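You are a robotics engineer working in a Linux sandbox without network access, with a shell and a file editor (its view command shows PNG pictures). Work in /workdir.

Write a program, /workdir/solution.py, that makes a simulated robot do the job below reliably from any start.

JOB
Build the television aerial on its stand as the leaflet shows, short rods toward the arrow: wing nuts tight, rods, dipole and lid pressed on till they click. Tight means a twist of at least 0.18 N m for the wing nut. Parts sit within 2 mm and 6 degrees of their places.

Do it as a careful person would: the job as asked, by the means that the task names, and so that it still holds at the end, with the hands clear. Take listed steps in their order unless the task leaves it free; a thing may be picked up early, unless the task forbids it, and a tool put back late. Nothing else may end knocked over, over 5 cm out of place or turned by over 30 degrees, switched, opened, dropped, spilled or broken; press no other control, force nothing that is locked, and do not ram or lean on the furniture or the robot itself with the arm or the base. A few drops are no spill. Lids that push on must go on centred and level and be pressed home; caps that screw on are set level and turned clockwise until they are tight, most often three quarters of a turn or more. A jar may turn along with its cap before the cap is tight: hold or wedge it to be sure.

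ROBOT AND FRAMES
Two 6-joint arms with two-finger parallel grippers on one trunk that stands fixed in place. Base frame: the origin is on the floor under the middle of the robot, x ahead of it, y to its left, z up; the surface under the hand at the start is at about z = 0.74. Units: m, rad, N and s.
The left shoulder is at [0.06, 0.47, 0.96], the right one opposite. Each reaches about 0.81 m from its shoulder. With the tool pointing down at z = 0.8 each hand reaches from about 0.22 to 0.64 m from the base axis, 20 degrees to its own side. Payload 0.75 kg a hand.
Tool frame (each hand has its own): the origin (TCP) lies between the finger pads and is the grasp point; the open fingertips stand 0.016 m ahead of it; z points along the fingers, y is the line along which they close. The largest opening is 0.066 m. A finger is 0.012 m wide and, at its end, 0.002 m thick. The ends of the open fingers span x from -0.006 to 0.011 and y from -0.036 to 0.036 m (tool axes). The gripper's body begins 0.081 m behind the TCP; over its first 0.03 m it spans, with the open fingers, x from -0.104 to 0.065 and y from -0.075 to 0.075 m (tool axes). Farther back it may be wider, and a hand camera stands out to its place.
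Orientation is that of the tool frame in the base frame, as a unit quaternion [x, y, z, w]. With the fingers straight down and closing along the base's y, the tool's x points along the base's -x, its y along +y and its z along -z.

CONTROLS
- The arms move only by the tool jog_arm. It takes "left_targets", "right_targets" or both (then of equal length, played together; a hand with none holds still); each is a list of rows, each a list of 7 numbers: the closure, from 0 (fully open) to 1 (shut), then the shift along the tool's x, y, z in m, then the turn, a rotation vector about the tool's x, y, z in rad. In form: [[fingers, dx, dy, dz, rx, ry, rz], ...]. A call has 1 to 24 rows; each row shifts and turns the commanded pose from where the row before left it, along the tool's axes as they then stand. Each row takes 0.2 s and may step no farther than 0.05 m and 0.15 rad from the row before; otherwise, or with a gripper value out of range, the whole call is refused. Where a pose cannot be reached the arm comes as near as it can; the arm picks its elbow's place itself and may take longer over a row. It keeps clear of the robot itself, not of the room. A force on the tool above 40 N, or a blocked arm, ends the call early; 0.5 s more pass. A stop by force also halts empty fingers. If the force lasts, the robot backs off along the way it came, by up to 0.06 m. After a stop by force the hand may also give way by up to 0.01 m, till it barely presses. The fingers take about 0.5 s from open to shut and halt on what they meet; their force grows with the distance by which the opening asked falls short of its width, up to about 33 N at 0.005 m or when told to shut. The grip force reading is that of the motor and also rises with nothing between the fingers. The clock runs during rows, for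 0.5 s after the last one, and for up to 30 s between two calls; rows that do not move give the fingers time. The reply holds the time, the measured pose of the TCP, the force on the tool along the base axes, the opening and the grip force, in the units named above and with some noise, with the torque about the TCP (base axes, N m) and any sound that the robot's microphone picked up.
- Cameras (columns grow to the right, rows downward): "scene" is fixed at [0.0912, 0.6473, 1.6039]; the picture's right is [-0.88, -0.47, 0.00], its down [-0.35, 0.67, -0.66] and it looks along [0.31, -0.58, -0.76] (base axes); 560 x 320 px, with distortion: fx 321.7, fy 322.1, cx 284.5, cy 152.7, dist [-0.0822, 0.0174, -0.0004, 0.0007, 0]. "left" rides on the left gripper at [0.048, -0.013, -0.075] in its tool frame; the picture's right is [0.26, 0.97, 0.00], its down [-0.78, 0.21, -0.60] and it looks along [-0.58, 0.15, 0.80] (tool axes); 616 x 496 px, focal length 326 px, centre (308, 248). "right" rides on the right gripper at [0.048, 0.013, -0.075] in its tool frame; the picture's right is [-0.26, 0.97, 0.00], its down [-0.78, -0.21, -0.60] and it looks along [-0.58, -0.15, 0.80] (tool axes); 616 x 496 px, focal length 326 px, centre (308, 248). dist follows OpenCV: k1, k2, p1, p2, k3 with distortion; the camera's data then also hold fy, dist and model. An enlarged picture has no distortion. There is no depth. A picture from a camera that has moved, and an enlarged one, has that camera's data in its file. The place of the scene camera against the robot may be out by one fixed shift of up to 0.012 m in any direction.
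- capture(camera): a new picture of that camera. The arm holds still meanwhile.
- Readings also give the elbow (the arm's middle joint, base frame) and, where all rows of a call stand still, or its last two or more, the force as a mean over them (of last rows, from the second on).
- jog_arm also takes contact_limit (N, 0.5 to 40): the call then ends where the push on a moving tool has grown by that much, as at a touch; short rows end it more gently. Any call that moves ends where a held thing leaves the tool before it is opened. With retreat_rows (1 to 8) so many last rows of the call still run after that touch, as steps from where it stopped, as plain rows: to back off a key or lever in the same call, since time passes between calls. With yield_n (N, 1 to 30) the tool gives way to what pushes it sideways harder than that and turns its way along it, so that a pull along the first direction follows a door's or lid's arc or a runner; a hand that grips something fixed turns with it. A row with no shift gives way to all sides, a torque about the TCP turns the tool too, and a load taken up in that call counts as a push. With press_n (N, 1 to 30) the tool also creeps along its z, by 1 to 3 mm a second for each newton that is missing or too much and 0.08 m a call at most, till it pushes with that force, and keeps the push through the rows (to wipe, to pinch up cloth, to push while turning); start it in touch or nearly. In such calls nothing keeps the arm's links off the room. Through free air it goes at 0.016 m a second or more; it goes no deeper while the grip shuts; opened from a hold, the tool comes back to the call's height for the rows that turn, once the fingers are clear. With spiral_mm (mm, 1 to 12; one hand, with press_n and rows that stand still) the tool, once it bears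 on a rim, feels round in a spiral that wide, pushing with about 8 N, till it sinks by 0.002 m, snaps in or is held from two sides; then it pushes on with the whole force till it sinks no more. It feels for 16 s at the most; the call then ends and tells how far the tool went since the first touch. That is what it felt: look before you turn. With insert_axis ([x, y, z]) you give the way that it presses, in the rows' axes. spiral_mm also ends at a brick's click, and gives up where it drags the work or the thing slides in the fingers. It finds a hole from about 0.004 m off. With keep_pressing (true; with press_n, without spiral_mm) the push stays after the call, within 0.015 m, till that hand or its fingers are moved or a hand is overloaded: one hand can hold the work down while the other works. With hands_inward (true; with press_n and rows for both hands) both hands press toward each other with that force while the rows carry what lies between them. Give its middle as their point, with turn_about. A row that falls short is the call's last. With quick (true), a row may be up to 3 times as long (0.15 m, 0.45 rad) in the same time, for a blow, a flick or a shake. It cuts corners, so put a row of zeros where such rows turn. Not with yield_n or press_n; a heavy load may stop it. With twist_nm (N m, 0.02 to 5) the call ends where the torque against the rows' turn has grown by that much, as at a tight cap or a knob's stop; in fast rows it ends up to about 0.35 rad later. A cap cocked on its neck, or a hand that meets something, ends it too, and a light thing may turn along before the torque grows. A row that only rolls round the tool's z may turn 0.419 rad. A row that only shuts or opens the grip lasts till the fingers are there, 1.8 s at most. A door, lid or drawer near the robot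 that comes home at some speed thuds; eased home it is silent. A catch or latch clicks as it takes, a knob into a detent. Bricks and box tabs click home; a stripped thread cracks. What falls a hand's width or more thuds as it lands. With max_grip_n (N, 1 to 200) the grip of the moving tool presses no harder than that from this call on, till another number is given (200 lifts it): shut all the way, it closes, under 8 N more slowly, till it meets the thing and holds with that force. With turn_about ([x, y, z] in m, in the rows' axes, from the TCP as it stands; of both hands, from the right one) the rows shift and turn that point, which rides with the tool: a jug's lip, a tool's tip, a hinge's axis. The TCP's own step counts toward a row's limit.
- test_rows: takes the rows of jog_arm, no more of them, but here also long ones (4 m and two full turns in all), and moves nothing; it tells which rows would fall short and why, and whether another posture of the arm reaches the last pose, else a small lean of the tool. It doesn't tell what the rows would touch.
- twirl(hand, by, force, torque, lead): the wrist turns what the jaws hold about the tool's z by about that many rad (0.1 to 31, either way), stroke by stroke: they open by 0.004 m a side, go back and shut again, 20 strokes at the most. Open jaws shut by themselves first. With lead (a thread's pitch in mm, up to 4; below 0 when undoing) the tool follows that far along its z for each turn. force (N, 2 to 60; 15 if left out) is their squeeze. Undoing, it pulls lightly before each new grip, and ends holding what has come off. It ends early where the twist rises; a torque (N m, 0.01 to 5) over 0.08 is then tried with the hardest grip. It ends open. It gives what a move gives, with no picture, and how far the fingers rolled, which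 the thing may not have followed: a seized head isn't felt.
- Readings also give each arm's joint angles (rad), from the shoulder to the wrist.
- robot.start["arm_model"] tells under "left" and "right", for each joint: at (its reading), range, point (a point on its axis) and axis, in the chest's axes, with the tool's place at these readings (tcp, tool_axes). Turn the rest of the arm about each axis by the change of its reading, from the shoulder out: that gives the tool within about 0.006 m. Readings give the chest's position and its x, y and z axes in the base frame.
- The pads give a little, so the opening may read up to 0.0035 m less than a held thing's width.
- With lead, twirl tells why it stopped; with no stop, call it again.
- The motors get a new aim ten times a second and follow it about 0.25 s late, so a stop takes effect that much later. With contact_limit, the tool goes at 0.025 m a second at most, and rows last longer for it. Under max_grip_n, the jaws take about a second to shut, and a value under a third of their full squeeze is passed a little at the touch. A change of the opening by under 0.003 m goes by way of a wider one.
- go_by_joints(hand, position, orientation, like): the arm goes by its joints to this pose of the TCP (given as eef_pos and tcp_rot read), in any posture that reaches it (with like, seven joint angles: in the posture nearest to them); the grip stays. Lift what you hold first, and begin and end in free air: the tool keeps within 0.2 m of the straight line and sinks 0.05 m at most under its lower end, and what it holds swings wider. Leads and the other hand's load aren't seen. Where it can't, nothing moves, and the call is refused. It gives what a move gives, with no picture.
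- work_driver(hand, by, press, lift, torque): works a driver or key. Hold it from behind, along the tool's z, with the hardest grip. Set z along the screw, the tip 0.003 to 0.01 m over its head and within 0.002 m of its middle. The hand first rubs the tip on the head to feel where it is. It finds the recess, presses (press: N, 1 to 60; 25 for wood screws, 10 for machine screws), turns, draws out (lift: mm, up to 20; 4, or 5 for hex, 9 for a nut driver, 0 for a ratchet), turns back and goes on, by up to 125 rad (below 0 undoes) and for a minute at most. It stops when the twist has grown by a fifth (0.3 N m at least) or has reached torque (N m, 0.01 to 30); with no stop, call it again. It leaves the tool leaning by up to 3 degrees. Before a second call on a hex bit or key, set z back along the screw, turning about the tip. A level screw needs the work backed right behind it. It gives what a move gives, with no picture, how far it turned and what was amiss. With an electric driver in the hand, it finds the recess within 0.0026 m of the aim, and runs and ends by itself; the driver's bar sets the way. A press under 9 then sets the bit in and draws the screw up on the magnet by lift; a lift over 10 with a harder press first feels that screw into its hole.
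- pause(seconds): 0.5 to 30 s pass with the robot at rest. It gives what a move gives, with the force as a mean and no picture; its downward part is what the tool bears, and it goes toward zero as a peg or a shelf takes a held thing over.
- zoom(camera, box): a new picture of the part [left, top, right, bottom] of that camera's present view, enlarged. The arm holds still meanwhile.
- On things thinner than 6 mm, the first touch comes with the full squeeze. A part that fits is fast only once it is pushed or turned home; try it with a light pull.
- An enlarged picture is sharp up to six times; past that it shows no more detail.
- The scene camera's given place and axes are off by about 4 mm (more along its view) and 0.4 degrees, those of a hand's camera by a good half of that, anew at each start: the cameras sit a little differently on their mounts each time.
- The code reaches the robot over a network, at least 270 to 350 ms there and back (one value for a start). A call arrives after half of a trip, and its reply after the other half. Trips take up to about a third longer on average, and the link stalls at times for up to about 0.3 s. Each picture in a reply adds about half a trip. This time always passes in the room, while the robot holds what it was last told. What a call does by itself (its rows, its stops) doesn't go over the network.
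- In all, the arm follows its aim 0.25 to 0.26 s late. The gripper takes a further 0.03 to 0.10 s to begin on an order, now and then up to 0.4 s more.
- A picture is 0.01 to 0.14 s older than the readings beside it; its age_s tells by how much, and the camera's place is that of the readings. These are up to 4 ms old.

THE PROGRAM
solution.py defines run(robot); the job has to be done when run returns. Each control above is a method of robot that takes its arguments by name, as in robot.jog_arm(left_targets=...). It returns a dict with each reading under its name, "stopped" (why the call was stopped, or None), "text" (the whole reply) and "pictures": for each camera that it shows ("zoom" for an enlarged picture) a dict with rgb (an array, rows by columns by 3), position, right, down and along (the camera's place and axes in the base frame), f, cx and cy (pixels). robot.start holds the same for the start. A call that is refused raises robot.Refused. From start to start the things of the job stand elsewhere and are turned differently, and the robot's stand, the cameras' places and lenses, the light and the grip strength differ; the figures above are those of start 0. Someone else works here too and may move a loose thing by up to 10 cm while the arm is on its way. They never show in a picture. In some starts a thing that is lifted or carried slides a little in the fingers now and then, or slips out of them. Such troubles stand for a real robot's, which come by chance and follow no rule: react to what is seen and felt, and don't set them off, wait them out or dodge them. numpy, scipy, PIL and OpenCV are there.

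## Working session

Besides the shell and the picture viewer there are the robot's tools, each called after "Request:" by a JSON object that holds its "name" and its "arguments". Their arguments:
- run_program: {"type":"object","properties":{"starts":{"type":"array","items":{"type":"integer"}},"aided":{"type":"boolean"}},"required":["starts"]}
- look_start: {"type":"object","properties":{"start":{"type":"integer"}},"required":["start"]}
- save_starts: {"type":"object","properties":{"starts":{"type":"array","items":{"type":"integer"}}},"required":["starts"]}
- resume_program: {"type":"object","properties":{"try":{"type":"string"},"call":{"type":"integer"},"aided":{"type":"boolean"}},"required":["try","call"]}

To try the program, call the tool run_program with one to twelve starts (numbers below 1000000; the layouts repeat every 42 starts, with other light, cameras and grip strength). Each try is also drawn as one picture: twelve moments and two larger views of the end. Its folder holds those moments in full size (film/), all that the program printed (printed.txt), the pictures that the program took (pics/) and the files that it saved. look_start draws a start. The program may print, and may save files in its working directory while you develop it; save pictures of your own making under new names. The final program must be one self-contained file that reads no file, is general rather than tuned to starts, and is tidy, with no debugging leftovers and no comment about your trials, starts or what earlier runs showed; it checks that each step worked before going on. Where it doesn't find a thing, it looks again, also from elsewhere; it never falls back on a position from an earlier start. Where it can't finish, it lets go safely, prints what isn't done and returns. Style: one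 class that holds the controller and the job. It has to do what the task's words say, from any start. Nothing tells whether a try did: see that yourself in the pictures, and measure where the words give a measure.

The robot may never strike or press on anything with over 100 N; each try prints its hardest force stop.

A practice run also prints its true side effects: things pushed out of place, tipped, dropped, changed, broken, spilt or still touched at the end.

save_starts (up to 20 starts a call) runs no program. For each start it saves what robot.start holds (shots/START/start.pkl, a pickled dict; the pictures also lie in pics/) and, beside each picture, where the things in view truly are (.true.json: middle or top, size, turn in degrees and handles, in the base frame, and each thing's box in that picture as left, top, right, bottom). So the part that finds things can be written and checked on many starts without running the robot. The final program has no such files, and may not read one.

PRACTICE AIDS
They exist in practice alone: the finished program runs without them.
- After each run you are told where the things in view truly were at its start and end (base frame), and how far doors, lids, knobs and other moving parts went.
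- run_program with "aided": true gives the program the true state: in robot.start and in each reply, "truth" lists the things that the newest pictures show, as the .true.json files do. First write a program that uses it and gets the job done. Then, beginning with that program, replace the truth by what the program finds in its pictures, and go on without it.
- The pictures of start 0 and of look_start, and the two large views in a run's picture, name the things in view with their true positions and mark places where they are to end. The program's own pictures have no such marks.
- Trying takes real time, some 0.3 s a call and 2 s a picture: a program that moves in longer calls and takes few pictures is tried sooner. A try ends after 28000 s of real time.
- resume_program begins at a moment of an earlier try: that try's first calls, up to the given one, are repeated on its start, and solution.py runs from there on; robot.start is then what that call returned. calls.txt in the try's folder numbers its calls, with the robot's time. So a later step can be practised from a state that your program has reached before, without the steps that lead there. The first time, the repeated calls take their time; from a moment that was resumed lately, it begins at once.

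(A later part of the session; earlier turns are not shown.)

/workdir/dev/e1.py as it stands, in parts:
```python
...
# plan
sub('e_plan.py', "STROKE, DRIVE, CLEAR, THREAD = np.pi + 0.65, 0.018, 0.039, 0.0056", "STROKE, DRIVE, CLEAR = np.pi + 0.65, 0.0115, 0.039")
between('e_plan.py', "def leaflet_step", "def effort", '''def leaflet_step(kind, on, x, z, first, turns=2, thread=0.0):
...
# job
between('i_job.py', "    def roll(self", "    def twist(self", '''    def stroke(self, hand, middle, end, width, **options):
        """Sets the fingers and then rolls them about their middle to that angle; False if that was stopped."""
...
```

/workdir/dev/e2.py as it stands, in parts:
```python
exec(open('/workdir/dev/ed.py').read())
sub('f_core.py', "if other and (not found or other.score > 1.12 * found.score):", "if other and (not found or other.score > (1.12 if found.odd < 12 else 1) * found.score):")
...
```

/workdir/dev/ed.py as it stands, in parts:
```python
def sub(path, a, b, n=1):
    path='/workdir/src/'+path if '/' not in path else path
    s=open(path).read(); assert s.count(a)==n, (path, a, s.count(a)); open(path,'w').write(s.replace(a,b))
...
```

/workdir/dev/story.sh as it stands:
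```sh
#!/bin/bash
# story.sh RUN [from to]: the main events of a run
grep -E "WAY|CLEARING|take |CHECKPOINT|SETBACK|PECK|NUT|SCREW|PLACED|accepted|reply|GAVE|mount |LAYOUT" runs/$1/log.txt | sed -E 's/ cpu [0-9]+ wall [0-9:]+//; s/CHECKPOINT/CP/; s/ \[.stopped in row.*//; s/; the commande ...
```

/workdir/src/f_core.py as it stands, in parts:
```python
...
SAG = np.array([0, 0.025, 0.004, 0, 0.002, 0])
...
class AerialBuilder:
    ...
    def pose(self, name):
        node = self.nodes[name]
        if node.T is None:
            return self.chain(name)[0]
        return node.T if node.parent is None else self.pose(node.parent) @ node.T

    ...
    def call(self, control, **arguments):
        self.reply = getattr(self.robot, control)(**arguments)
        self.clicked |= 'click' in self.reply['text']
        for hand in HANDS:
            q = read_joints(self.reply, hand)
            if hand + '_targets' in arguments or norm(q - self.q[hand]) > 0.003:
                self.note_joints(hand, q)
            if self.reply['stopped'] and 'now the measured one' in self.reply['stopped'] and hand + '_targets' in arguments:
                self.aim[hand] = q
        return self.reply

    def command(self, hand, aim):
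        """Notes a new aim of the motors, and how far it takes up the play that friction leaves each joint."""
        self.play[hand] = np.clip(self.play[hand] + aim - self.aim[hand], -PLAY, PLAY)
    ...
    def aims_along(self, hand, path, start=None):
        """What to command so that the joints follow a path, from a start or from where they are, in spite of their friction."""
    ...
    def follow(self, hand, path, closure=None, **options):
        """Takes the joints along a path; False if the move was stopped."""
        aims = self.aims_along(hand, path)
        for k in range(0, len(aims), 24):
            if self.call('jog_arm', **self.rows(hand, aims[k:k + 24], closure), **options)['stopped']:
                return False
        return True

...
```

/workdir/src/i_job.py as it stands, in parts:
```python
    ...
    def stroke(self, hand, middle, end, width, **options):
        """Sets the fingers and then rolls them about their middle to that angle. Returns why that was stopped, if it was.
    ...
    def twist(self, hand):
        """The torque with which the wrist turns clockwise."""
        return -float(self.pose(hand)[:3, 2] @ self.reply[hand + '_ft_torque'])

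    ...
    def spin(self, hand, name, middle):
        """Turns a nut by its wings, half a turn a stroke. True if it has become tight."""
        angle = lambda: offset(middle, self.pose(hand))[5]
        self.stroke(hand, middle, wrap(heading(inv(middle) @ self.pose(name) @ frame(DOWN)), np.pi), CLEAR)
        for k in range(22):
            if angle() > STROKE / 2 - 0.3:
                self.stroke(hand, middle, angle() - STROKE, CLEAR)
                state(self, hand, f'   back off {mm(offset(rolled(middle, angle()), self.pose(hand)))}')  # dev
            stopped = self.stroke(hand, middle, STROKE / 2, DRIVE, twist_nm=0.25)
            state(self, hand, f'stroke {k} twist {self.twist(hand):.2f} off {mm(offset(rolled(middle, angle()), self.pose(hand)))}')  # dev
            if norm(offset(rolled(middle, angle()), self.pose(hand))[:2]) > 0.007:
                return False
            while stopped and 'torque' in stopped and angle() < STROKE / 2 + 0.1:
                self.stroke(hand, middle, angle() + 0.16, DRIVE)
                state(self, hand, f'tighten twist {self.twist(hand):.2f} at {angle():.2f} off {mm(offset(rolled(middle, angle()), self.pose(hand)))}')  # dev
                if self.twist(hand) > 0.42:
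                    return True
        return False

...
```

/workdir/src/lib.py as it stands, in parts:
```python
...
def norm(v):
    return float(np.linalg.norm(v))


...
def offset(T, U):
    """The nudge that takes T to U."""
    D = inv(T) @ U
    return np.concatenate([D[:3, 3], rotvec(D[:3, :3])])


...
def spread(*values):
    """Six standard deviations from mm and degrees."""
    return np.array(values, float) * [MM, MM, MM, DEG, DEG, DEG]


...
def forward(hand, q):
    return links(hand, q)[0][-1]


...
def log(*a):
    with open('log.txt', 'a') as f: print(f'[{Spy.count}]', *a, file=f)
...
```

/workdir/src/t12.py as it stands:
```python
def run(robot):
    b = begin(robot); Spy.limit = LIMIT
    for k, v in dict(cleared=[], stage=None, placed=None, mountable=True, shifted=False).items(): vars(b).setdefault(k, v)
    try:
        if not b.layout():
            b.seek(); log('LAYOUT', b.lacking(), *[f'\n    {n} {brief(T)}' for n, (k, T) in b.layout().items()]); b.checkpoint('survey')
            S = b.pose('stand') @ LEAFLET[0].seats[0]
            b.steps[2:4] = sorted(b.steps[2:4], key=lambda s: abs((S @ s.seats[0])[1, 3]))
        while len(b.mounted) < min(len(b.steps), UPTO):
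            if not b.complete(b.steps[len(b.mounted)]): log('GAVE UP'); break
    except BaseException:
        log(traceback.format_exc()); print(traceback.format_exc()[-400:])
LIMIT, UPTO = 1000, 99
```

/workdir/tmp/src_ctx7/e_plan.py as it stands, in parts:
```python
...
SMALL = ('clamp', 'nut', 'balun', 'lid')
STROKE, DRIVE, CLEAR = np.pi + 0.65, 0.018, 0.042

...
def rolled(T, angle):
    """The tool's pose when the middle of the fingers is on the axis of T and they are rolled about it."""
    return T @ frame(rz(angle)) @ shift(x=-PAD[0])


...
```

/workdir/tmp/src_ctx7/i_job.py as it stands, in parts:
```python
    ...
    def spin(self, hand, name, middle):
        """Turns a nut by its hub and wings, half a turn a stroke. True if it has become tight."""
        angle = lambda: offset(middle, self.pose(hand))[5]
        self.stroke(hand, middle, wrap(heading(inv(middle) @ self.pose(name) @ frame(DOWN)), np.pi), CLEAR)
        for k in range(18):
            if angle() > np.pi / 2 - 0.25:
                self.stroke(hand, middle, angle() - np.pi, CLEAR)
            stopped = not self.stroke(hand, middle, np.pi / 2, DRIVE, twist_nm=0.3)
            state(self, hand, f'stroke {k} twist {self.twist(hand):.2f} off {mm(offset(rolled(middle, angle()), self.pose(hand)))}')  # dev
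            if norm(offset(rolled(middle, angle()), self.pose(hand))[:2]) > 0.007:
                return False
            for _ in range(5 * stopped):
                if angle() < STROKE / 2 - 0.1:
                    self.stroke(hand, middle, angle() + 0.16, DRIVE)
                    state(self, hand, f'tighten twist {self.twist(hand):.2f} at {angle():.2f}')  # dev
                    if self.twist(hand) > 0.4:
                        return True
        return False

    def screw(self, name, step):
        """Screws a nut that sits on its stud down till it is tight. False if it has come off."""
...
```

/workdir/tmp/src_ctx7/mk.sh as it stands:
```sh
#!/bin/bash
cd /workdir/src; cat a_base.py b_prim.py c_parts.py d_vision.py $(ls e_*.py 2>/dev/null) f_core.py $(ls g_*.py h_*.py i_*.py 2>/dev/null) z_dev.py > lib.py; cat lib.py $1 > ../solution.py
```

```bash
cd /workdir && dev/story.sh 033_start5 30 | grep -v "^\[[3-4][0-9]\] accepted"
```

```text
[43] LAYOUT [] 
[43] CP survey t 150.3
[43] WAY boom left 1.1 direct (0, 0)
[43] CLEARING clamp left (0, 0)
[45] take clamp left change [ 7.4 -0.   1.4  0.1 -0.  -0.1] opening 0.036 lean 16
[60] WAY boom left 1.0 direct (0, 0)
[60] CLEARING balun right (0, 0)
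[65] take balun right change [ 0.7 -0.3  0.2  0.8 -0.1  0.1] opening 0.03 lean 33
[79] WAY boom left 1.0 direct (0, 0)
[79] CLEARING green 1 right (0, 0)
[82] take green 1 right change [-0.2 -1.1  1.   0.1  0.3  0.2] opening 0.028 lean 8
[96] WAY boom left 1.0 direct (0, 0)
[100] take boom left change [-1.8 -0.2 -0.4 -0.5 -0.5  0.4] opening 0.029 lean 16
[108] mount boom left cost 0.5 ['stand']
[117] CP hover boom t 348.2
[126] PECK boom [0. 0.] [ 1.   0.8 26.8 -0.3 -0.1 -0.1] False None
[137] PECK boom [0. 0.] [ 0.7 -0.7 -0.2  0.3 -0.1 -0.1] False 27.0
[141] CP set boom t 375.0
[143] PLACED boom True [ 0.6  0.5  1.9 -0.9 -1.1  0. ] False
[144] CP done boom t 376.7
[144] WAY clamp left 0.7 direct (0, 0)
[146] take clamp left change [ 9.6 -1.7  0.7 -3.8 -0.7  0.6] opening 0.036 lean 16
[152] mount clamp left cost 0.4 ['boom', 'stand']
[153]    reply jog_arm stopped in row 11 (left hand): the held thing left the tool ['heard: thud', 'stopped in row 11 (left hand): the held thing left
[153] SETBACK RuntimeError('the hand was stopped on its way') 
[190] accepted clamp 1.81 [400.8 110.9 759. ] yaw 68.5 up [-0.2 -1.4] 8 low 746
[190] SETBACK RuntimeError('there is no way to take the clamp') 
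[194] accepted clamp 0.46 [399.5 112.8 748.4] yaw 92.7 up [  9.6 -12.4] 1 low 738
[194] WAY clamp left 8.1 staged (0, 16)
[197] take clamp left change [ 1.3 -0.9  1.   2.5  1.8 -1.2] opening 0.038 lean 13
[197] WAY clamp left 8.2 staged (0, 24)
[199] take clamp left change [-0.7 -0.1 -0.1 -0.5  0.2 -0.1] opening 0.04 lean 23
[207] SETBACK RuntimeError('the fingers have missed the clamp') 
[276] accepted clamp 2.03 [408.3 108.5 738.7] yaw 89.3 up [2.7 0. ] 10 low 738
[276] WAY clamp left 12.4 staged (-48, -8)
[278] take clamp left change [-1.  -2.5  0.5  3.3  3.7 -2.5] opening 0.063 lean 27
[293] WAY clamp left 0.7 direct (0, 0)
[296] take clamp left change [  2.9   0.3 -10.8   2.5  -0.5  -1.3] opening 0.036 lean 16
[303]    reply jog_arm stopped in row 1 (left hand): the force on the tool passed its limit at 53 N (the readings are from after the stop)
[306] SETBACK RuntimeError('the fingers have missed the clamp') 
[310] accepted clamp 0.56 [266.4 262.2 750.3] yaw -89.3 up [  9.7 -16.2] 1 low 738
[310] WAY clamp left 0.6 direct (0, 0)
[313] take clamp left change [  5.2   2.9  -2.3   9.2 -16.3  -0.7] opening 0.036 lean 16
[313] WAY clamp left 1.0 direct (0, 0)
[315] take clamp left change [3.5 0.1 1.1 0.5 0.1 0.2] opening 0.036 lean 16
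[322] mount clamp left cost 0.5 ['boom', 'stand']
[330] CP hover clamp t 900.8
[339] PECK clamp [0. 0.] [ 0.3 -0.3 -5.8  2.4 -0.4  0.1] False None
[343] CP set clamp t 917.2
[345] PLACED clamp True [ 2.4  7.6  9.8 -4.7 -1.2 -0. ] False
[346] SETBACK RuntimeError('the clamp has not stayed on its seat') 
```

```bash
cd /workdir && cat src/t13.py; grep -v "fit \|wide " runs/029_start2/log.txt | cut -c1-330 | tail -52
```

```text
def spiral(b, hand, goal, radius, turns=2):
    angles = np.linspace(0, 2 * np.pi * turns, 8 * turns + 1)
    steps = [radius * min(1, 0.3 + 0.9 * a / angles[-1]) * np.array([np.cos(a), np.sin(a), 0]) for a in angles] + [np.zeros(3)]
    return b.follow(hand, b.through(hand, [shift(*s) @ goal for s in steps], np.inf))
def run(robot):
    b = begin(robot); rng = np.random.default_rng(1)
    hand = next(h for h in HANDS if b.load(h)); name = b.load(hand); step = b.steps[len(b.mounted)]
    seat = min(step.seats, key=lambda s: norm(offset(b.pose(step.on) @ s, b.pose(name))[3:]))
    where = lambda: mm(offset(b.pose(step.on) @ seat, b.pose(name)))
    others = b.fixture(step, (b.pose(step.on) @ seat)[:3, 3])
    try:
      for trial in range(12):
        e = [0, 0.0015, 0.003][trial // 2 % 3] * rz(rng.uniform(0, 6.28))[:, 0]
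        goal = lambda h: shift(*e) @ lifted(b.pose(step.on) @ seat, h) @ inv(b.nodes[name].T)
        log('TRIAL', trial, 'builtin' if trial % 2 else 'own', (e * 1e3).round(1))
        b.glide(hand, goal(step.first + 0.008)); b.loosen('stand', spread(1, 1, .2, .05, .05, .3)); b.look(hand, [name] + others, **{name: spread(3, 3, 3, 5, 5, 5)})
        b.glide(hand, goal(step.first + 0.003)); b.settle(hand, goal(step.first + 0.003), 0.001); t0 = b.reply['time_s']
        if trial % 2:
            b.call('jog_arm', **b.rows(hand, [b.aim[hand]] * 3), press_n=6, spiral_mm=4, insert_axis=(-b.pose(hand)[2, :3]).round(3).tolist()); state(b, hand, f'spiral {where()}')
            b.aim[hand] = b.q[hand] - SAG; log(b.reply['text'][:0]); 
            b.call('jog_arm', **{hand + '_targets': [[b.closure[hand], 0, 0, 0, 0, 0, 0]]}); state(b, hand, f'after {where()}')
        else:
            b.glide(hand, goal(step.first - 0.002)); state(b, hand, f'touch {where()}')
            spiral(b, hand, goal(step.first - 0.0025), 0.003); state(b, hand, f'spiral {where()}')
            b.glide(hand, goal(step.first - 0.005)); state(b, hand, f'down {where()}')
        log('   took', round(b.reply['time_s'] - t0, 1)); show_truth(b, hand, step.kind, 'stand', above=0.8)
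        b.glide(hand, lifted(b.pose(hand), step.first + 0.004 - offset(b.pose(step.on) @ seat, b.pose(name))[2]))
    except Exception:
        log(traceback.format_exc()); print(traceback.format_exc()[-400:])
[135]    TRUTH {'name': 'aerial stand', 'centre': [0.46, 0.115, 0.803], 'yaw': -90.0, 'tilt': 0, 'foot_top_z': [0.747, 0.859]}
[135]    TRUTH {'name': 'aerial boom', 'centre': [0.463, 0.11, 0.873], 'yaw': -90.0, 'tilt': 3, 'foot_top_z': [0.854, 0.892]}
[136] TRIAL 7 builtin [-0.  0.  0.]
[139]    settle [ 1.4 -3.2  1.6] [0.2 0.3 0.2]
[140]    settle [ 1.7 -0.5  1.5] [-0.2 -0.  -0.1]
[141]    settle [-0.2 -0.   1. ] [-0.5 -0.6 -0.1]
[142]    reply jog_arm stopped in row 3 (left hand): it sank and bears again, or is held from two sides; the commanded pose is now the measured one ['the left tool went since the first touch: [0.0082, -0.0037, -0.0271]', 'stopped in row 3 (left hand): it sank and bears again, or is held from two sides; the commanded pose is now 
[142] spiral [ 6.  11.5  0.3  2.8 -2.4 -0.1] F [-0.4, 2.3, 3.1] M [-0.14, -0.03, -0.06] w 0.0143 33.4 lag [0. 0. 0. 0. 0. 0.] tool [472.1 109.4 851.8]
[142] 
[143] after [ 6.  11.5  0.3  2.8 -2.4 -0.1] F [-1.1, 0.5, 0.8] M [-0.1, -0.01, 0.0] w 0.0143 33.5 lag [ 0. 25.  4.  0.  2.  0.] tool [472.1 109.4 851.8]
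[143]    took 9.5
[144]    TRUTH {'name': 'aerial stand', 'centre': [0.46, 0.115, 0.803], 'yaw': -90.0, 'tilt': 0, 'foot_top_z': [0.747, 0.859]}
[144]    TRUTH {'name': 'aerial boom', 'centre': [0.473, 0.106, 0.847], 'yaw': -90.0, 'tilt': 6, 'foot_top_z': [0.832, 0.861]}
[145] TRIAL 8 own [-1.4 -0.5  0. ]
[148]    settle [ 1.7  1.2 -2.6] [ 0.5  0.5 -0. ]
[149]    settle [ 0.5 -0.3  0.3] [0.3 0.2 0.1]
[150] touch [ 0.5 -1.1 26.9  0.  -0.3  0.1] F [2.9, -3.0, 2.0] M [0.25, 0.18, 0.07] w 0.0143 33.0 lag [ 2. 50. -5. -4. 14.  6.] tool [460.1 114.3 877.8]
[151] spiral [ 2.7 -0.8 27.2  1.2 -0.8 -0.1] F [0.2, 0.7, -2.8] M [-0.13, -0.11, 0.0] w 0.0143 32.7 lag [ 1. 41. 12. -5. -4.  3.] tool [460.  112.3 878.1]
[152] down [ 2.3 -0.8 27.   0.3 -0.7 -0.4] F [-7.1, 5.2, 7.2] M [-0.2, -0.02, -0.05] w 0.0143 32.3 lag [ 6. -7. 10.  2. -4. -3.] tool [460.2 112.6 877.9]
[152]    took 6.9
[153]    TRUTH {'name': 'aerial stand', 'centre': [0.46, 0.115, 0.803], 'yaw': -90.0, 'tilt': 0, 'foot_top_z': [0.747, 0.859]}
[153]    TRUTH {'name': 'aerial boom', 'centre': [0.461, 0.109, 0.873], 'yaw': -90.0, 'tilt': 3, 'foot_top_z': [0.857, 0.889]}
[154] TRIAL 9 builtin [1.5 0.3 0. ]
[157]    settle [ 1.7 -0.5  1.1] [0.1 0.3 0. ]
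[158]    settle [2.3 0.5 1.7] [ 0.1 -0.  -0.4]
[159]    settle [-1.4 -0.7  1.2] [-0.4 -0.3  0.2]
[161]    reply jog_arm stopped in row 3 (left hand): it sank and bears again, or is held from two sides; the commanded pose is now the measured one ['the left tool went since the first touch: [0.0091, -0.0021, -0.0271]', 'stopped in row 3 (left hand): it sank and bears again, or is held from two sides; the commanded pose is now 
[161] spiral [ 3.6 12.5  0.4  2.2 -2.2  0.4] F [-0.9, 1.4, 3.0] M [0.19, 0.02, 0.02] w 0.0143 33.0 lag [0. 0. 0. 0. 0. 0.] tool [473.6 112.3 851.4]
[161] 
[162] after [ 3.6 12.5  0.4  2.2 -2.2  0.4] F [-0.4, -0.5, 0.6] M [0.08, 0.08, -0.03] w 0.0143 32.6 lag [ 0. 25.  4.  0.  2.  0.] tool [473.6 112.3 851.4]
[162]    took 9.7
[163]    TRUTH {'name': 'aerial stand', 'centre': [0.46, 0.115, 0.803], 'yaw': -90.0, 'tilt': 0, 'foot_top_z': [0.747, 0.859]}
[163]    TRUTH {'name': 'aerial boom', 'centre': [0.474, 0.109, 0.847], 'yaw': -90.0, 'tilt': 5, 'foot_top_z': [0.832, 0.861]}
[164] TRIAL 10 own [ 0.1 -3.   0. ]
[167]    settle [ 0.5 -0.1  0. ] [0.3 0.2 0.1]
[168] touch [ 2.8  0.7 27.6  0.7 -0.5  0.2] F [5.4, -5.2, -0.1] M [0.13, 0.15, 0.02] w 0.0143 33.1 lag [ 3. 55. -7. -7.  9. 13.] tool [461.4 112.8 878.3]
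[169] spiral [ 3.9 -1.1 28.4  1.5 -1.3 -0.1] F [-0.3, 1.2, -3.3] M [-0.1, -0.08, 0.01] w 0.0143 33.2 lag [ 1. 39. 17. -4. -5.  4.] tool [459.3 112.  879.1]
[170] down [ 4.2  2.  27.2  0.3 -0.2  0.1] F [-7.4, 5.6, 5.4] M [-0.19, 0.03, -0.09] w 0.0143 33.0 lag [ 6. -3.  4. -4.  6.  8.] tool [462.8 111.4 878. ]
[170]    took 6.8
[171]    TRUTH {'name': 'aerial stand', 'centre': [0.461, 0.115, 0.803], 'yaw': -90.0, 'tilt': 0, 'foot_top_z': [0.747, 0.859]}
[171]    TRUTH {'name': 'aerial boom', 'centre': [0.464, 0.108, 0.873], 'yaw': -90.0, 'tilt': 5, 'foot_top_z': [0.857, 0.89]}
[172] TRIAL 11 builtin [-2.9 -0.7  0. ]
[175]    settle [ 1.  -1.6  2.8] [0.2 0.4 0.1]
[176]    settle [ 3.1 -0.3  1.1] [ 0.4  0.  -0.5]
[177]    settle [-1.3 -0.2  0.5] [-0.7 -0.2  0.2]
[179]    reply jog_arm stopped in row 3 (left hand): it sank and bears again, or is held from two sides; the commanded pose is now the measured one ['the left tool went since the first touch: [0.0003, -0.0003, -0.0201]', 'stopped in row 3 (left hand): it sank and bears again, or is held from two sides; the commanded pose is now 
[179] spiral [ 0.5 -1.5  0.4  0.4 -0.5  0.2] F [-1.8, 2.6, 4.0] M [0.12, -0.03, 0.0] w 0.0143 33.4 lag [0. 0. 0. 0. 0. 0.] tool [459.7 115.4 851.1]
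[179] 
[180] after [ 0.5 -1.5  0.4  0.4 -0.5  0.2] F [-0.8, 1.5, 2.9] M [0.11, 0.05, -0.04] w 0.0143 33.0 lag [ 0. 25.  4.  0.  2.  0.] tool [459.7 115.4 851.1]
[180]    took 7.6
[181]    TRUTH {'name': 'aerial stand', 'centre': [0.461, 0.115, 0.803], 'yaw': -90.0, 'tilt': 0, 'foot_top_z': [0.747, 0.859]}
[181]    TRUTH {'name': 'aerial boom', 'centre': [0.46, 0.111, 0.847], 'yaw': -90.0, 'tilt': 5, 'foot_top_z': [0.832, 0.861]}
```

```bash
cd /workdir && python - <<'EOF'
exec(open('/workdir/dev/ed.py').read())
sub('f_core.py', """        aims = self.aims_along(hand, path)
        for k in range(0, len(aims), 24):
""", """        aims, last, longest = [], self.aim[hand], spread(140, 140, 140, 24, 24, 24) if options.get('quick') else spread(45, 45, 45, 8, 8, 8)
        for aim in self.aims_along(hand, path):
            step = offset(forward(hand, last), forward(hand, aim)) / longest
            aims += list(np.linspace(last, aim, int(max(norm(step[:3]), norm(step[3:]))) + 2)[1:])
            last = aim
        for k in range(0, len(aims), 24):
""")
sub('f_core.py', """            if self.reply['stopped'] and 'now the measured one' in self.reply['stopped'] and hand + '_targets' in arguments:
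                self.aim[hand] = q
""", """            if self.reply['stopped'] and 'now the measured one' in self.reply['stopped'] and hand + '_targets' in arguments:
                self.aim[hand] = q
            elif np.abs(q - self.aim[hand])[:5].max() > 0.08:
                log('   RESYNC', hand, (q - self.aim[hand]).round(3))  # dev
                self.aim[hand] = q - SAG
""")
sub('e_plan.py', "STROKE, DRIVE, CLEAR = np.pi + 0.65, 0.018, 0.042", "STROKE, CLEAR, DRIVE, CLENCH = np.pi + 0.65, 0.042, 0.017, 0.0135")
sub('i_job.py', """            if norm(offset(rolled(middle, angle()), self.pose(hand))[:2]) > 0.007:
                return False
            while stopped and 'torque' in stopped and angle() < STROKE / 2 + 0.1:
                self.stroke(hand, middle, angle() + 0.16, DRIVE)
""", """            while stopped and 'torque' in stopped and angle() < STROKE / 2 + 0.1 and astray() < 0.006:
                self.stroke(hand, middle, angle() + 0.11, CLENCH)
""")
sub('i_job.py', """                if self.twist(hand) > 0.42:
                    return True
""", """                if self.twist(hand) > 0.4:
                    return True
            if astray() > 0.007:
                break
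""")
sub('i_job.py', """        angle = lambda: offset(middle, self.pose(hand))[5]
""", """        angle = lambda: offset(middle, self.pose(hand))[5]
        astray = lambda: norm(offset(rolled(middle, angle()), self.pose(hand))[:2])
""")
sub('t12.py', "LIMIT, UPTO = 1000, 99", "LIMIT, UPTO = 2000, 99")
EOF
./src/mk.sh t12.py; ls runs/033_start3/state | tail -3; echo "/workdir/runs/033_start3/state/0482_done nut 3.pkl" > src/resume.txt; sed -n '481,484p' runs/033_start3/calls.txt | cut -c1-200
```

```text
0367_hover nut 3.pkl
0439_set nut 3.pkl
0482_done nut 3.pkl
481 983.8 s capture
482 985.8 s capture
483 994.2 s jog_arm
484 996.8 s jog_arm
```

Request:
{"name": "resume_program", "arguments": {"try": "033_start3", "call": 482, "aided": true}}

```text
start 3: the program ran to its end; ended at 2000 s after 792 calls; force stops 0; side effects: none; picture: runs/034_start3/film.png
truly, at the start (base frame, m): aerial stand middle [0.46, 0.015, 0.803], turned -90.0 degrees; aerial boom middle [0.285, 0.013, 0.761], turned -90.0 degrees; boom clamp middle [0.355, 0.09, 0.753], turned -90.0 degrees; reflector bracket middle [0.355, 0.23, 0.793], turned -90.0 degrees; balun board middle [0.582, -0.206, 0.757], turned -100.0 degrees; wing nut middle [0.486, 0.292, 0.756], turned 89.0 degrees; wing nut middle [0.595, 0.178, 0.756], turned -116.0 degrees; wing nut middle [0.534, -0.047, 0.756], turned -32.0 degrees; folded dipole middle [0.357, -0.098, 0.761], turned 7.0 degrees; dipole lid middle [0.551, -0.133, 0.759], turned 150.0 degrees; reflector rod middle [0.445, 0.435, 0.758], turned -90.0 degrees; reflector rod middle [0.469, 0.378, 0.758], turned -89.0 degrees; reflector rod middle [0.445, 0.341, 0.758], turned -90.0 degrees; long director rod middle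 [0.434, -0.272, 0.758], turned -88.0 degrees; long director rod middle [0.51, -0.38, 0.758], turned 108.0 degrees; medium director rod middle [0.34, -0.358, 0.758], turned -90.0 degrees
truly, at the end (base frame, m): aerial stand middle [0.447, -0.012, 0.803], turned -91.0 degrees; aerial boom middle [0.447, -0.014, 0.846], turned -91.0 degrees; boom clamp middle [0.447, -0.002, 0.844], turned 89.0 degrees; reflector bracket middle [0.277, 0.165, 0.793], turned 90.0 degrees; balun board middle [0.582, -0.206, 0.757], turned -100.0 degrees; wing nut middle [0.465, 0.045, 0.764], turned -70.0 degrees; wing nut middle [0.514, 0.073, 0.754], turned 61.0 degrees; wing nut middle [0.447, -0.027, 0.859], turned -147.0 degrees; folded dipole middle [0.357, -0.098, 0.761], turned 7.0 degrees; dipole lid middle [0.551, -0.133, 0.759], turned 150.0 degrees; reflector rod middle [0.445, 0.435, 0.758], turned -90.0 degrees; reflector rod middle [0.469, 0.378, 0.758], turned -89.0 degrees; reflector rod middle [0.445, 0.341, 0.758], turned -90.0 degrees; long director rod middle [0.434, -0.272, 0.758], turned -88.0 degrees; long director rod middle [0.51, -0.38, 0.758], turned 108.0 degrees; medium director rod middle [0.34, -0.358, 0.758], turned -90.0 degrees
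setback: row 1 steps farther than a row can; nothing moved
setback: the bracket does not go on
setback: the bracket does not go on
setback: the bracket does not go on
setback: the bracket does not go on
setback: the bracket does not go on
setback: the bracket does not go on
^^^^^^^^^^^^^^^^^^^^^^^^^^^^^^^^^^^^^^^
  File "solution.py", line 1201, in call
    self.reply = getattr(self.robot, control)(**arguments)
                 ~~~~~~~~~~~~~~~~~~~~~~~~~~~~^^^^^^^^^^^^^
  File "solution.py", line 2135, in g
    if r.get('time_s', 0) > Spy.limit: raise SystemExit('time limit')
                                       ^^^^^^^^^^^^^^^^^^^^^^^^^^^^^^
SystemExit: time limit
```

```bash
cd /workdir; ls; wc -l src/*.py; ls runs | tail -12; bash dev/story.sh 034_start3 | head -120
```

```text
dev
pics
runs
shots
solution.py
src
start0
stitch.py
tmp
   216 src/a_base.py
    86 src/b_prim.py
    84 src/c_parts.py
   197 src/d_vision.py
   253 src/e_plan.py
   171 src/e_spot.py
   307 src/f_core.py
   112 src/g_plan.py
   103 src/h_move.py
   203 src/h_seek.py
   385 src/i_job.py
  2194 src/lib.py
    16 src/sheet.py
    53 src/t1.py
    11 src/t10.py
    14 src/t11.py
    13 src/t12.py
    29 src/t13.py
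    26 src/t14.py
    27 src/t15.py
    12 src/t2.py
    27 src/t3.py
    12 src/t4.py
    13 src/t5.py
    46 src/t6.py
    46 src/t7.py
    31 src/t8.py
    17 src/t9.py
    69 src/tcommon.py
    77 src/z_dev.py
  4850 total
030_start2
030_start6
031_start2
032_start2
032_start3
032_start4
032_start6
033_start1
033_start2
033_start3
033_start5
034_start3
[482] WAY bracket left 0.1 direct (0, 0)
[483]    reply jog_arm None ['left hand out of reach, approached as far as the arm can: row 7 (row 7: the arm is stretched; short by 0.004 m and 0.035
[483] SETBACK Refused('row 1 steps farther than a row can; nothing moved') Traceback (most recent call last):
    self.reply = getattr(self.robot, control)(**arguments)
[483] WAY bracket left 0.1 direct (0, 0)
[489] take bracket left change [ 0.2  0.2 -0.1  0.2 -0.  -0. ] opening 0.029 lean 8
[496] mount bracket left cost 0.1 ['boom']
[505] CP hover bracket t 1040.2
[512] PECK bracket [0. 0.] [ 0.2  1.  14.2 -0.5 -0.   0. ] False None
[520] PECK bracket [0. 0.] [-0.3  0.4 13.6 -0.4  0.6 -0. ] False 0.1
[531] PECK bracket [ 0.  -1.2] [-0.9  0.3 13.7 -0.8 -0.1  0.1] False -0.1
[540] PECK bracket [0.  1.2] [ 1.1  2.7 13.1 -0.1  0.7  0.1] False 0.2
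[550] PECK bracket [-1.2  0. ] [-0.8  0.8 13.   0.   0.6  0.1] False 0.3
[560] PECK bracket [1.2 0. ] [ 1.6  0.7 13.3 -1.2  0.4  0.2] False 0.2
[569] PECK bracket [-1.2 -1.2] [-0.2 -0.1 13.1 -0.1  0.8  0.2] False 0.3
[578] PECK bracket [1.2 1.2] [ 1.1  2.2 13.2 -1.   0.1  0.5] False 0.3
[589] PECK bracket [ 1.2 -1.2] [ 1.3 -0.1 13.  -0.1  0.2  0.1] False 0.4
[600] PECK bracket [-1.2  1.2] [-1.5  1.4 12.8 -2.1  1.3  0.2] False 0.7
[605] SETBACK RuntimeError('the bracket does not go on') 
[615] WAY bracket left 0.1 direct (0, 0)
[617] take bracket left change [ 0.3 -1.2  0.3  0.2 -0.1  0. ] opening 0.029 lean 8
[624] mount bracket left cost 0.1 ['boom']
[634] CP hover bracket t 1206.2
[642] PECK bracket [0. 0.] [-0.3  0.8 12.  -0.   0.3  0. ] False None
[654] PECK bracket [0. 0.] [ 1.2  0.9 11.9 -2.3  0.9  0.1] False 0.8
[665] PECK bracket [ 0.  -1.2] [ 0.3 -0.9 12.   0.1  2.8  0.3] False 0.7
[674] PECK bracket [0.  1.2] [ 0.9  2.  13.6  0.1  0.   0.3] False -0.3
[685] PECK bracket [-1.2  0. ] [-1.5  0.  12.9 -2.6  0.7  0.1] False 0.2
[695] PECK bracket [1.2 0. ] [ 1.3 -0.2 12.9  0.   0.5  0.3] False 0.2
[705] PECK bracket [-1.2 -1.2] [-0.4  0.1 13.1 -1.4  0.3  0. ] False 0.1
[716] PECK bracket [1.2 1.2] [ 1.5  2.5 12.5  0.5  0.4  0. ] False 0.6
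[725] PECK bracket [ 1.2 -1.2] [ 1.9 -0.3 12.8 -0.8  0.6  0.2] False 0.6
[736] PECK bracket [-1.2  1.2] [-0.9  2.5 12.9  0.6  0.6  0.1] False 0.5
[741] SETBACK RuntimeError('the bracket does not go on') 
[751] WAY bracket left 0.1 direct (0, 0)
[753] take bracket left change [ 0.6 -1.2  0.2  0.2 -0.1  0.1] opening 0.029 lean 8
[759] mount bracket left cost 0.0 ['boom']
[769] CP hover bracket t 1378.3
[776] PECK bracket [0. 0.] [ 0.1  0.3 12.1 -0.4 -0.4 -0. ] False None
[784] PECK bracket [0. 0.] [-0.8 -0.5 12.  -2.   1.2 -0. ] False 0.4
[795] PECK bracket [ 0.  -1.2] [-0.5 -1.  12.7 -0.4  0.1  0.1] False 0.2
[805] PECK bracket [0.  1.2] [ 0.8  1.6 12.7 -1.1  0.4 -0.1] False 0.2
[816] PECK bracket [-1.2  0. ] [-0.1  0.6 12.9 -0.5  0.5 -0.2] False 0.1
[823] PECK bracket [1.2 0. ] [ 0.3  0.5 12.9 -1.1  0.   0.4] False 0.1
[834] PECK bracket [-1.2 -1.2] [-0.4  0.9 12.7 -0.5  0.8 -0.1] False 0.3
[844] PECK bracket [1.2 1.2] [ 2.3  1.6 13.2  0.5 -0.8  0.1] False -0.2
[854] PECK bracket [ 1.2 -1.2] [ 0.6 -2.1 12.9 -1.3  0.1 -0. ] False 0.1
[864] PECK bracket [-1.2  1.2] [-1.3  0.7 13.1 -0.3 -0.4 -0.1] False -0.0
[869] SETBACK RuntimeError('the bracket does not go on') 
[879] WAY bracket left 0.1 direct (0, 0)
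[881] take bracket left change [ 0.3 -1.   0.2  0.2 -0.1  0.1] opening 0.029 lean 8
[889] mount bracket left cost 0.1 ['boom']
[899] CP hover bracket t 1536.2
[903] PECK bracket [0. 0.] [ 0.1  0.5 12.1 -0.4  0.2  0.1] False None
[913] PECK bracket [0. 0.] [ 0.4  0.2 12.5 -0.2  0.1 -0.2] False 0.0
[921] PECK bracket [ 0.  -1.2] [-0.7 -1.  12.5 -1.1  0.5  0. ] False 0.1
[931] PECK bracket [0.  1.2] [ 0.1  1.  12.6  0.1  0.3  0. ] False 0.1
[939] PECK bracket [-1.2  0. ] [-2.  -0.4 12.6 -1.3  1.  -0. ] False 0.2
[949] PECK bracket [1.2 0. ] [ 1.2  0.1 13.   0.1 -0.3  0. ] False -0.1
[958] PECK bracket [-1.2 -1.2] [-1.1 -0.8 12.9 -1.  -0.1 -0. ] False 0.1
[967] PECK bracket [1.2 1.2] [ 1.1  2.4 12.8  0.3  0.2  0.3] False 0.0
[978] PECK bracket [ 1.2 -1.2] [ 1.7 -0.3 13.2 -1.  -0.5  0.2] False -0.1
[988] PECK bracket [-1.2  1.2] [-0.2  3.  13.   0.1 -0.5  0.1] False -0.1
[993] SETBACK RuntimeError('the bracket does not go on') 
[1003] WAY bracket left 0.1 direct (0, 0)
[1005] take bracket left change [ 0.4 -1.   0.1  0.1 -0.1  0.1] opening 0.029 lean 8
[1012] mount bracket left cost 0.1 ['boom']
[1022] CP hover bracket t 1691.8
[1029] PECK bracket [0. 0.] [ 0.6  0.9 11.6 -0.2  0.4  0.2] False None
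[1039] PECK bracket [0. 0.] [ 1.1  0.5 12.3 -0.1 -0.2  0.1] False -0.0
[1050] PECK bracket [ 0.  -1.2] [-0.5 -0.3 12.4 -2.3  0.7 -0.1] False 0.1
[1059] PECK bracket [0.  1.2] [ 0.3  1.8 12.6  0.   0.6  0. ] False -0.0
[1069] PECK bracket [-1.2  0. ] [-2.   0.4 12.5  0.1 -0.6  0.1] False 0.3
[1079] PECK bracket [1.2 0. ] [ 0.9 -1.  12.6 -0.8  0.2 -0.1] False 0.3
[1090] PECK bracket [-1.2 -1.2] [-0.8 -1.5 12.6 -0.7  0.  -0.1] False 0.3
[1100] PECK bracket [1.2 1.2] [ 1.1  1.4 12.5 -1.4 -0.1 -0. ] False 0.5
[1110] PECK bracket [ 1.2 -1.2] [ 1.4 -1.  12.9 -0.8  0.   0.1] False 0.2
[1120] PECK bracket [-1.2  1.2] [-1.1  0.8 12.8 -0.8  0.2 -0.1] False 0.3
[1125] SETBACK RuntimeError('the bracket does not go on') 
[1135] WAY bracket left 0.1 direct (0, 0)
[1137] take bracket left change [ 0.2 -1.1  0.2  0.2 -0.1  0.1] opening 0.029 lean 8
[1144] mount bracket left cost 0.0 ['boom']
[1154] CP hover bracket t 1860.4
[1161] PECK bracket [0. 0.] [ 0.6  1.1 11.5 -0.2  0.1  0.3] False None
[1172] PECK bracket [0. 0.] [ 0.7  0.7 12.  -0.1 -0.2  0.2] False 0.1
[1183] PECK bracket [ 0.  -1.2] [ 0.6 -0.3 12.2 -0.8 -0.  -0.1] False 0.2
[1194] PECK bracket [0.  1.2] [ 0.5  2.3 12.5 -0.1 -0.4  0.1] False 0.1
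[1204] PECK bracket [-1.2  0. ] [-0.7  1.2 12.6  0.   0.5 -0.1] False -0.0
[1212] PECK bracket [1.2 0. ] [ 1.1  0.4 12.6 -1.6 -0.   0.2] False 0.2
[1222] PECK bracket [-1.2 -1.2] [-0.2 -0.8 12.7 -0.8  0.3 -0. ] False 0.0
[1233] PECK bracket [1.2 1.2] [ 1.   2.6 12.6  0.3 -0.3 -0. ] False 0.1
[1242] PECK bracket [ 1.2 -1.2] [ 1.1 -1.8 12.6 -1.9 -0.1 -0.3] False 0.3
[1251] PECK bracket [-1.2  1.2] [-1.2  0.2 12.9  0.2  0.7 -0.3] False -0.2
[1256] SETBACK RuntimeError('the bracket does not go on') 
[1266] WAY bracket left 0.1 direct (0, 0)
[1268] take bracket left change [ 0.4 -1.   0.2  0.1 -0.1  0.1] opening 0.029 lean 8
    if not b.complete(b.steps[len(b.mounted)]): log('GAVE UP'); break
    self.reply = getattr(self.robot, control)(**arguments)
```

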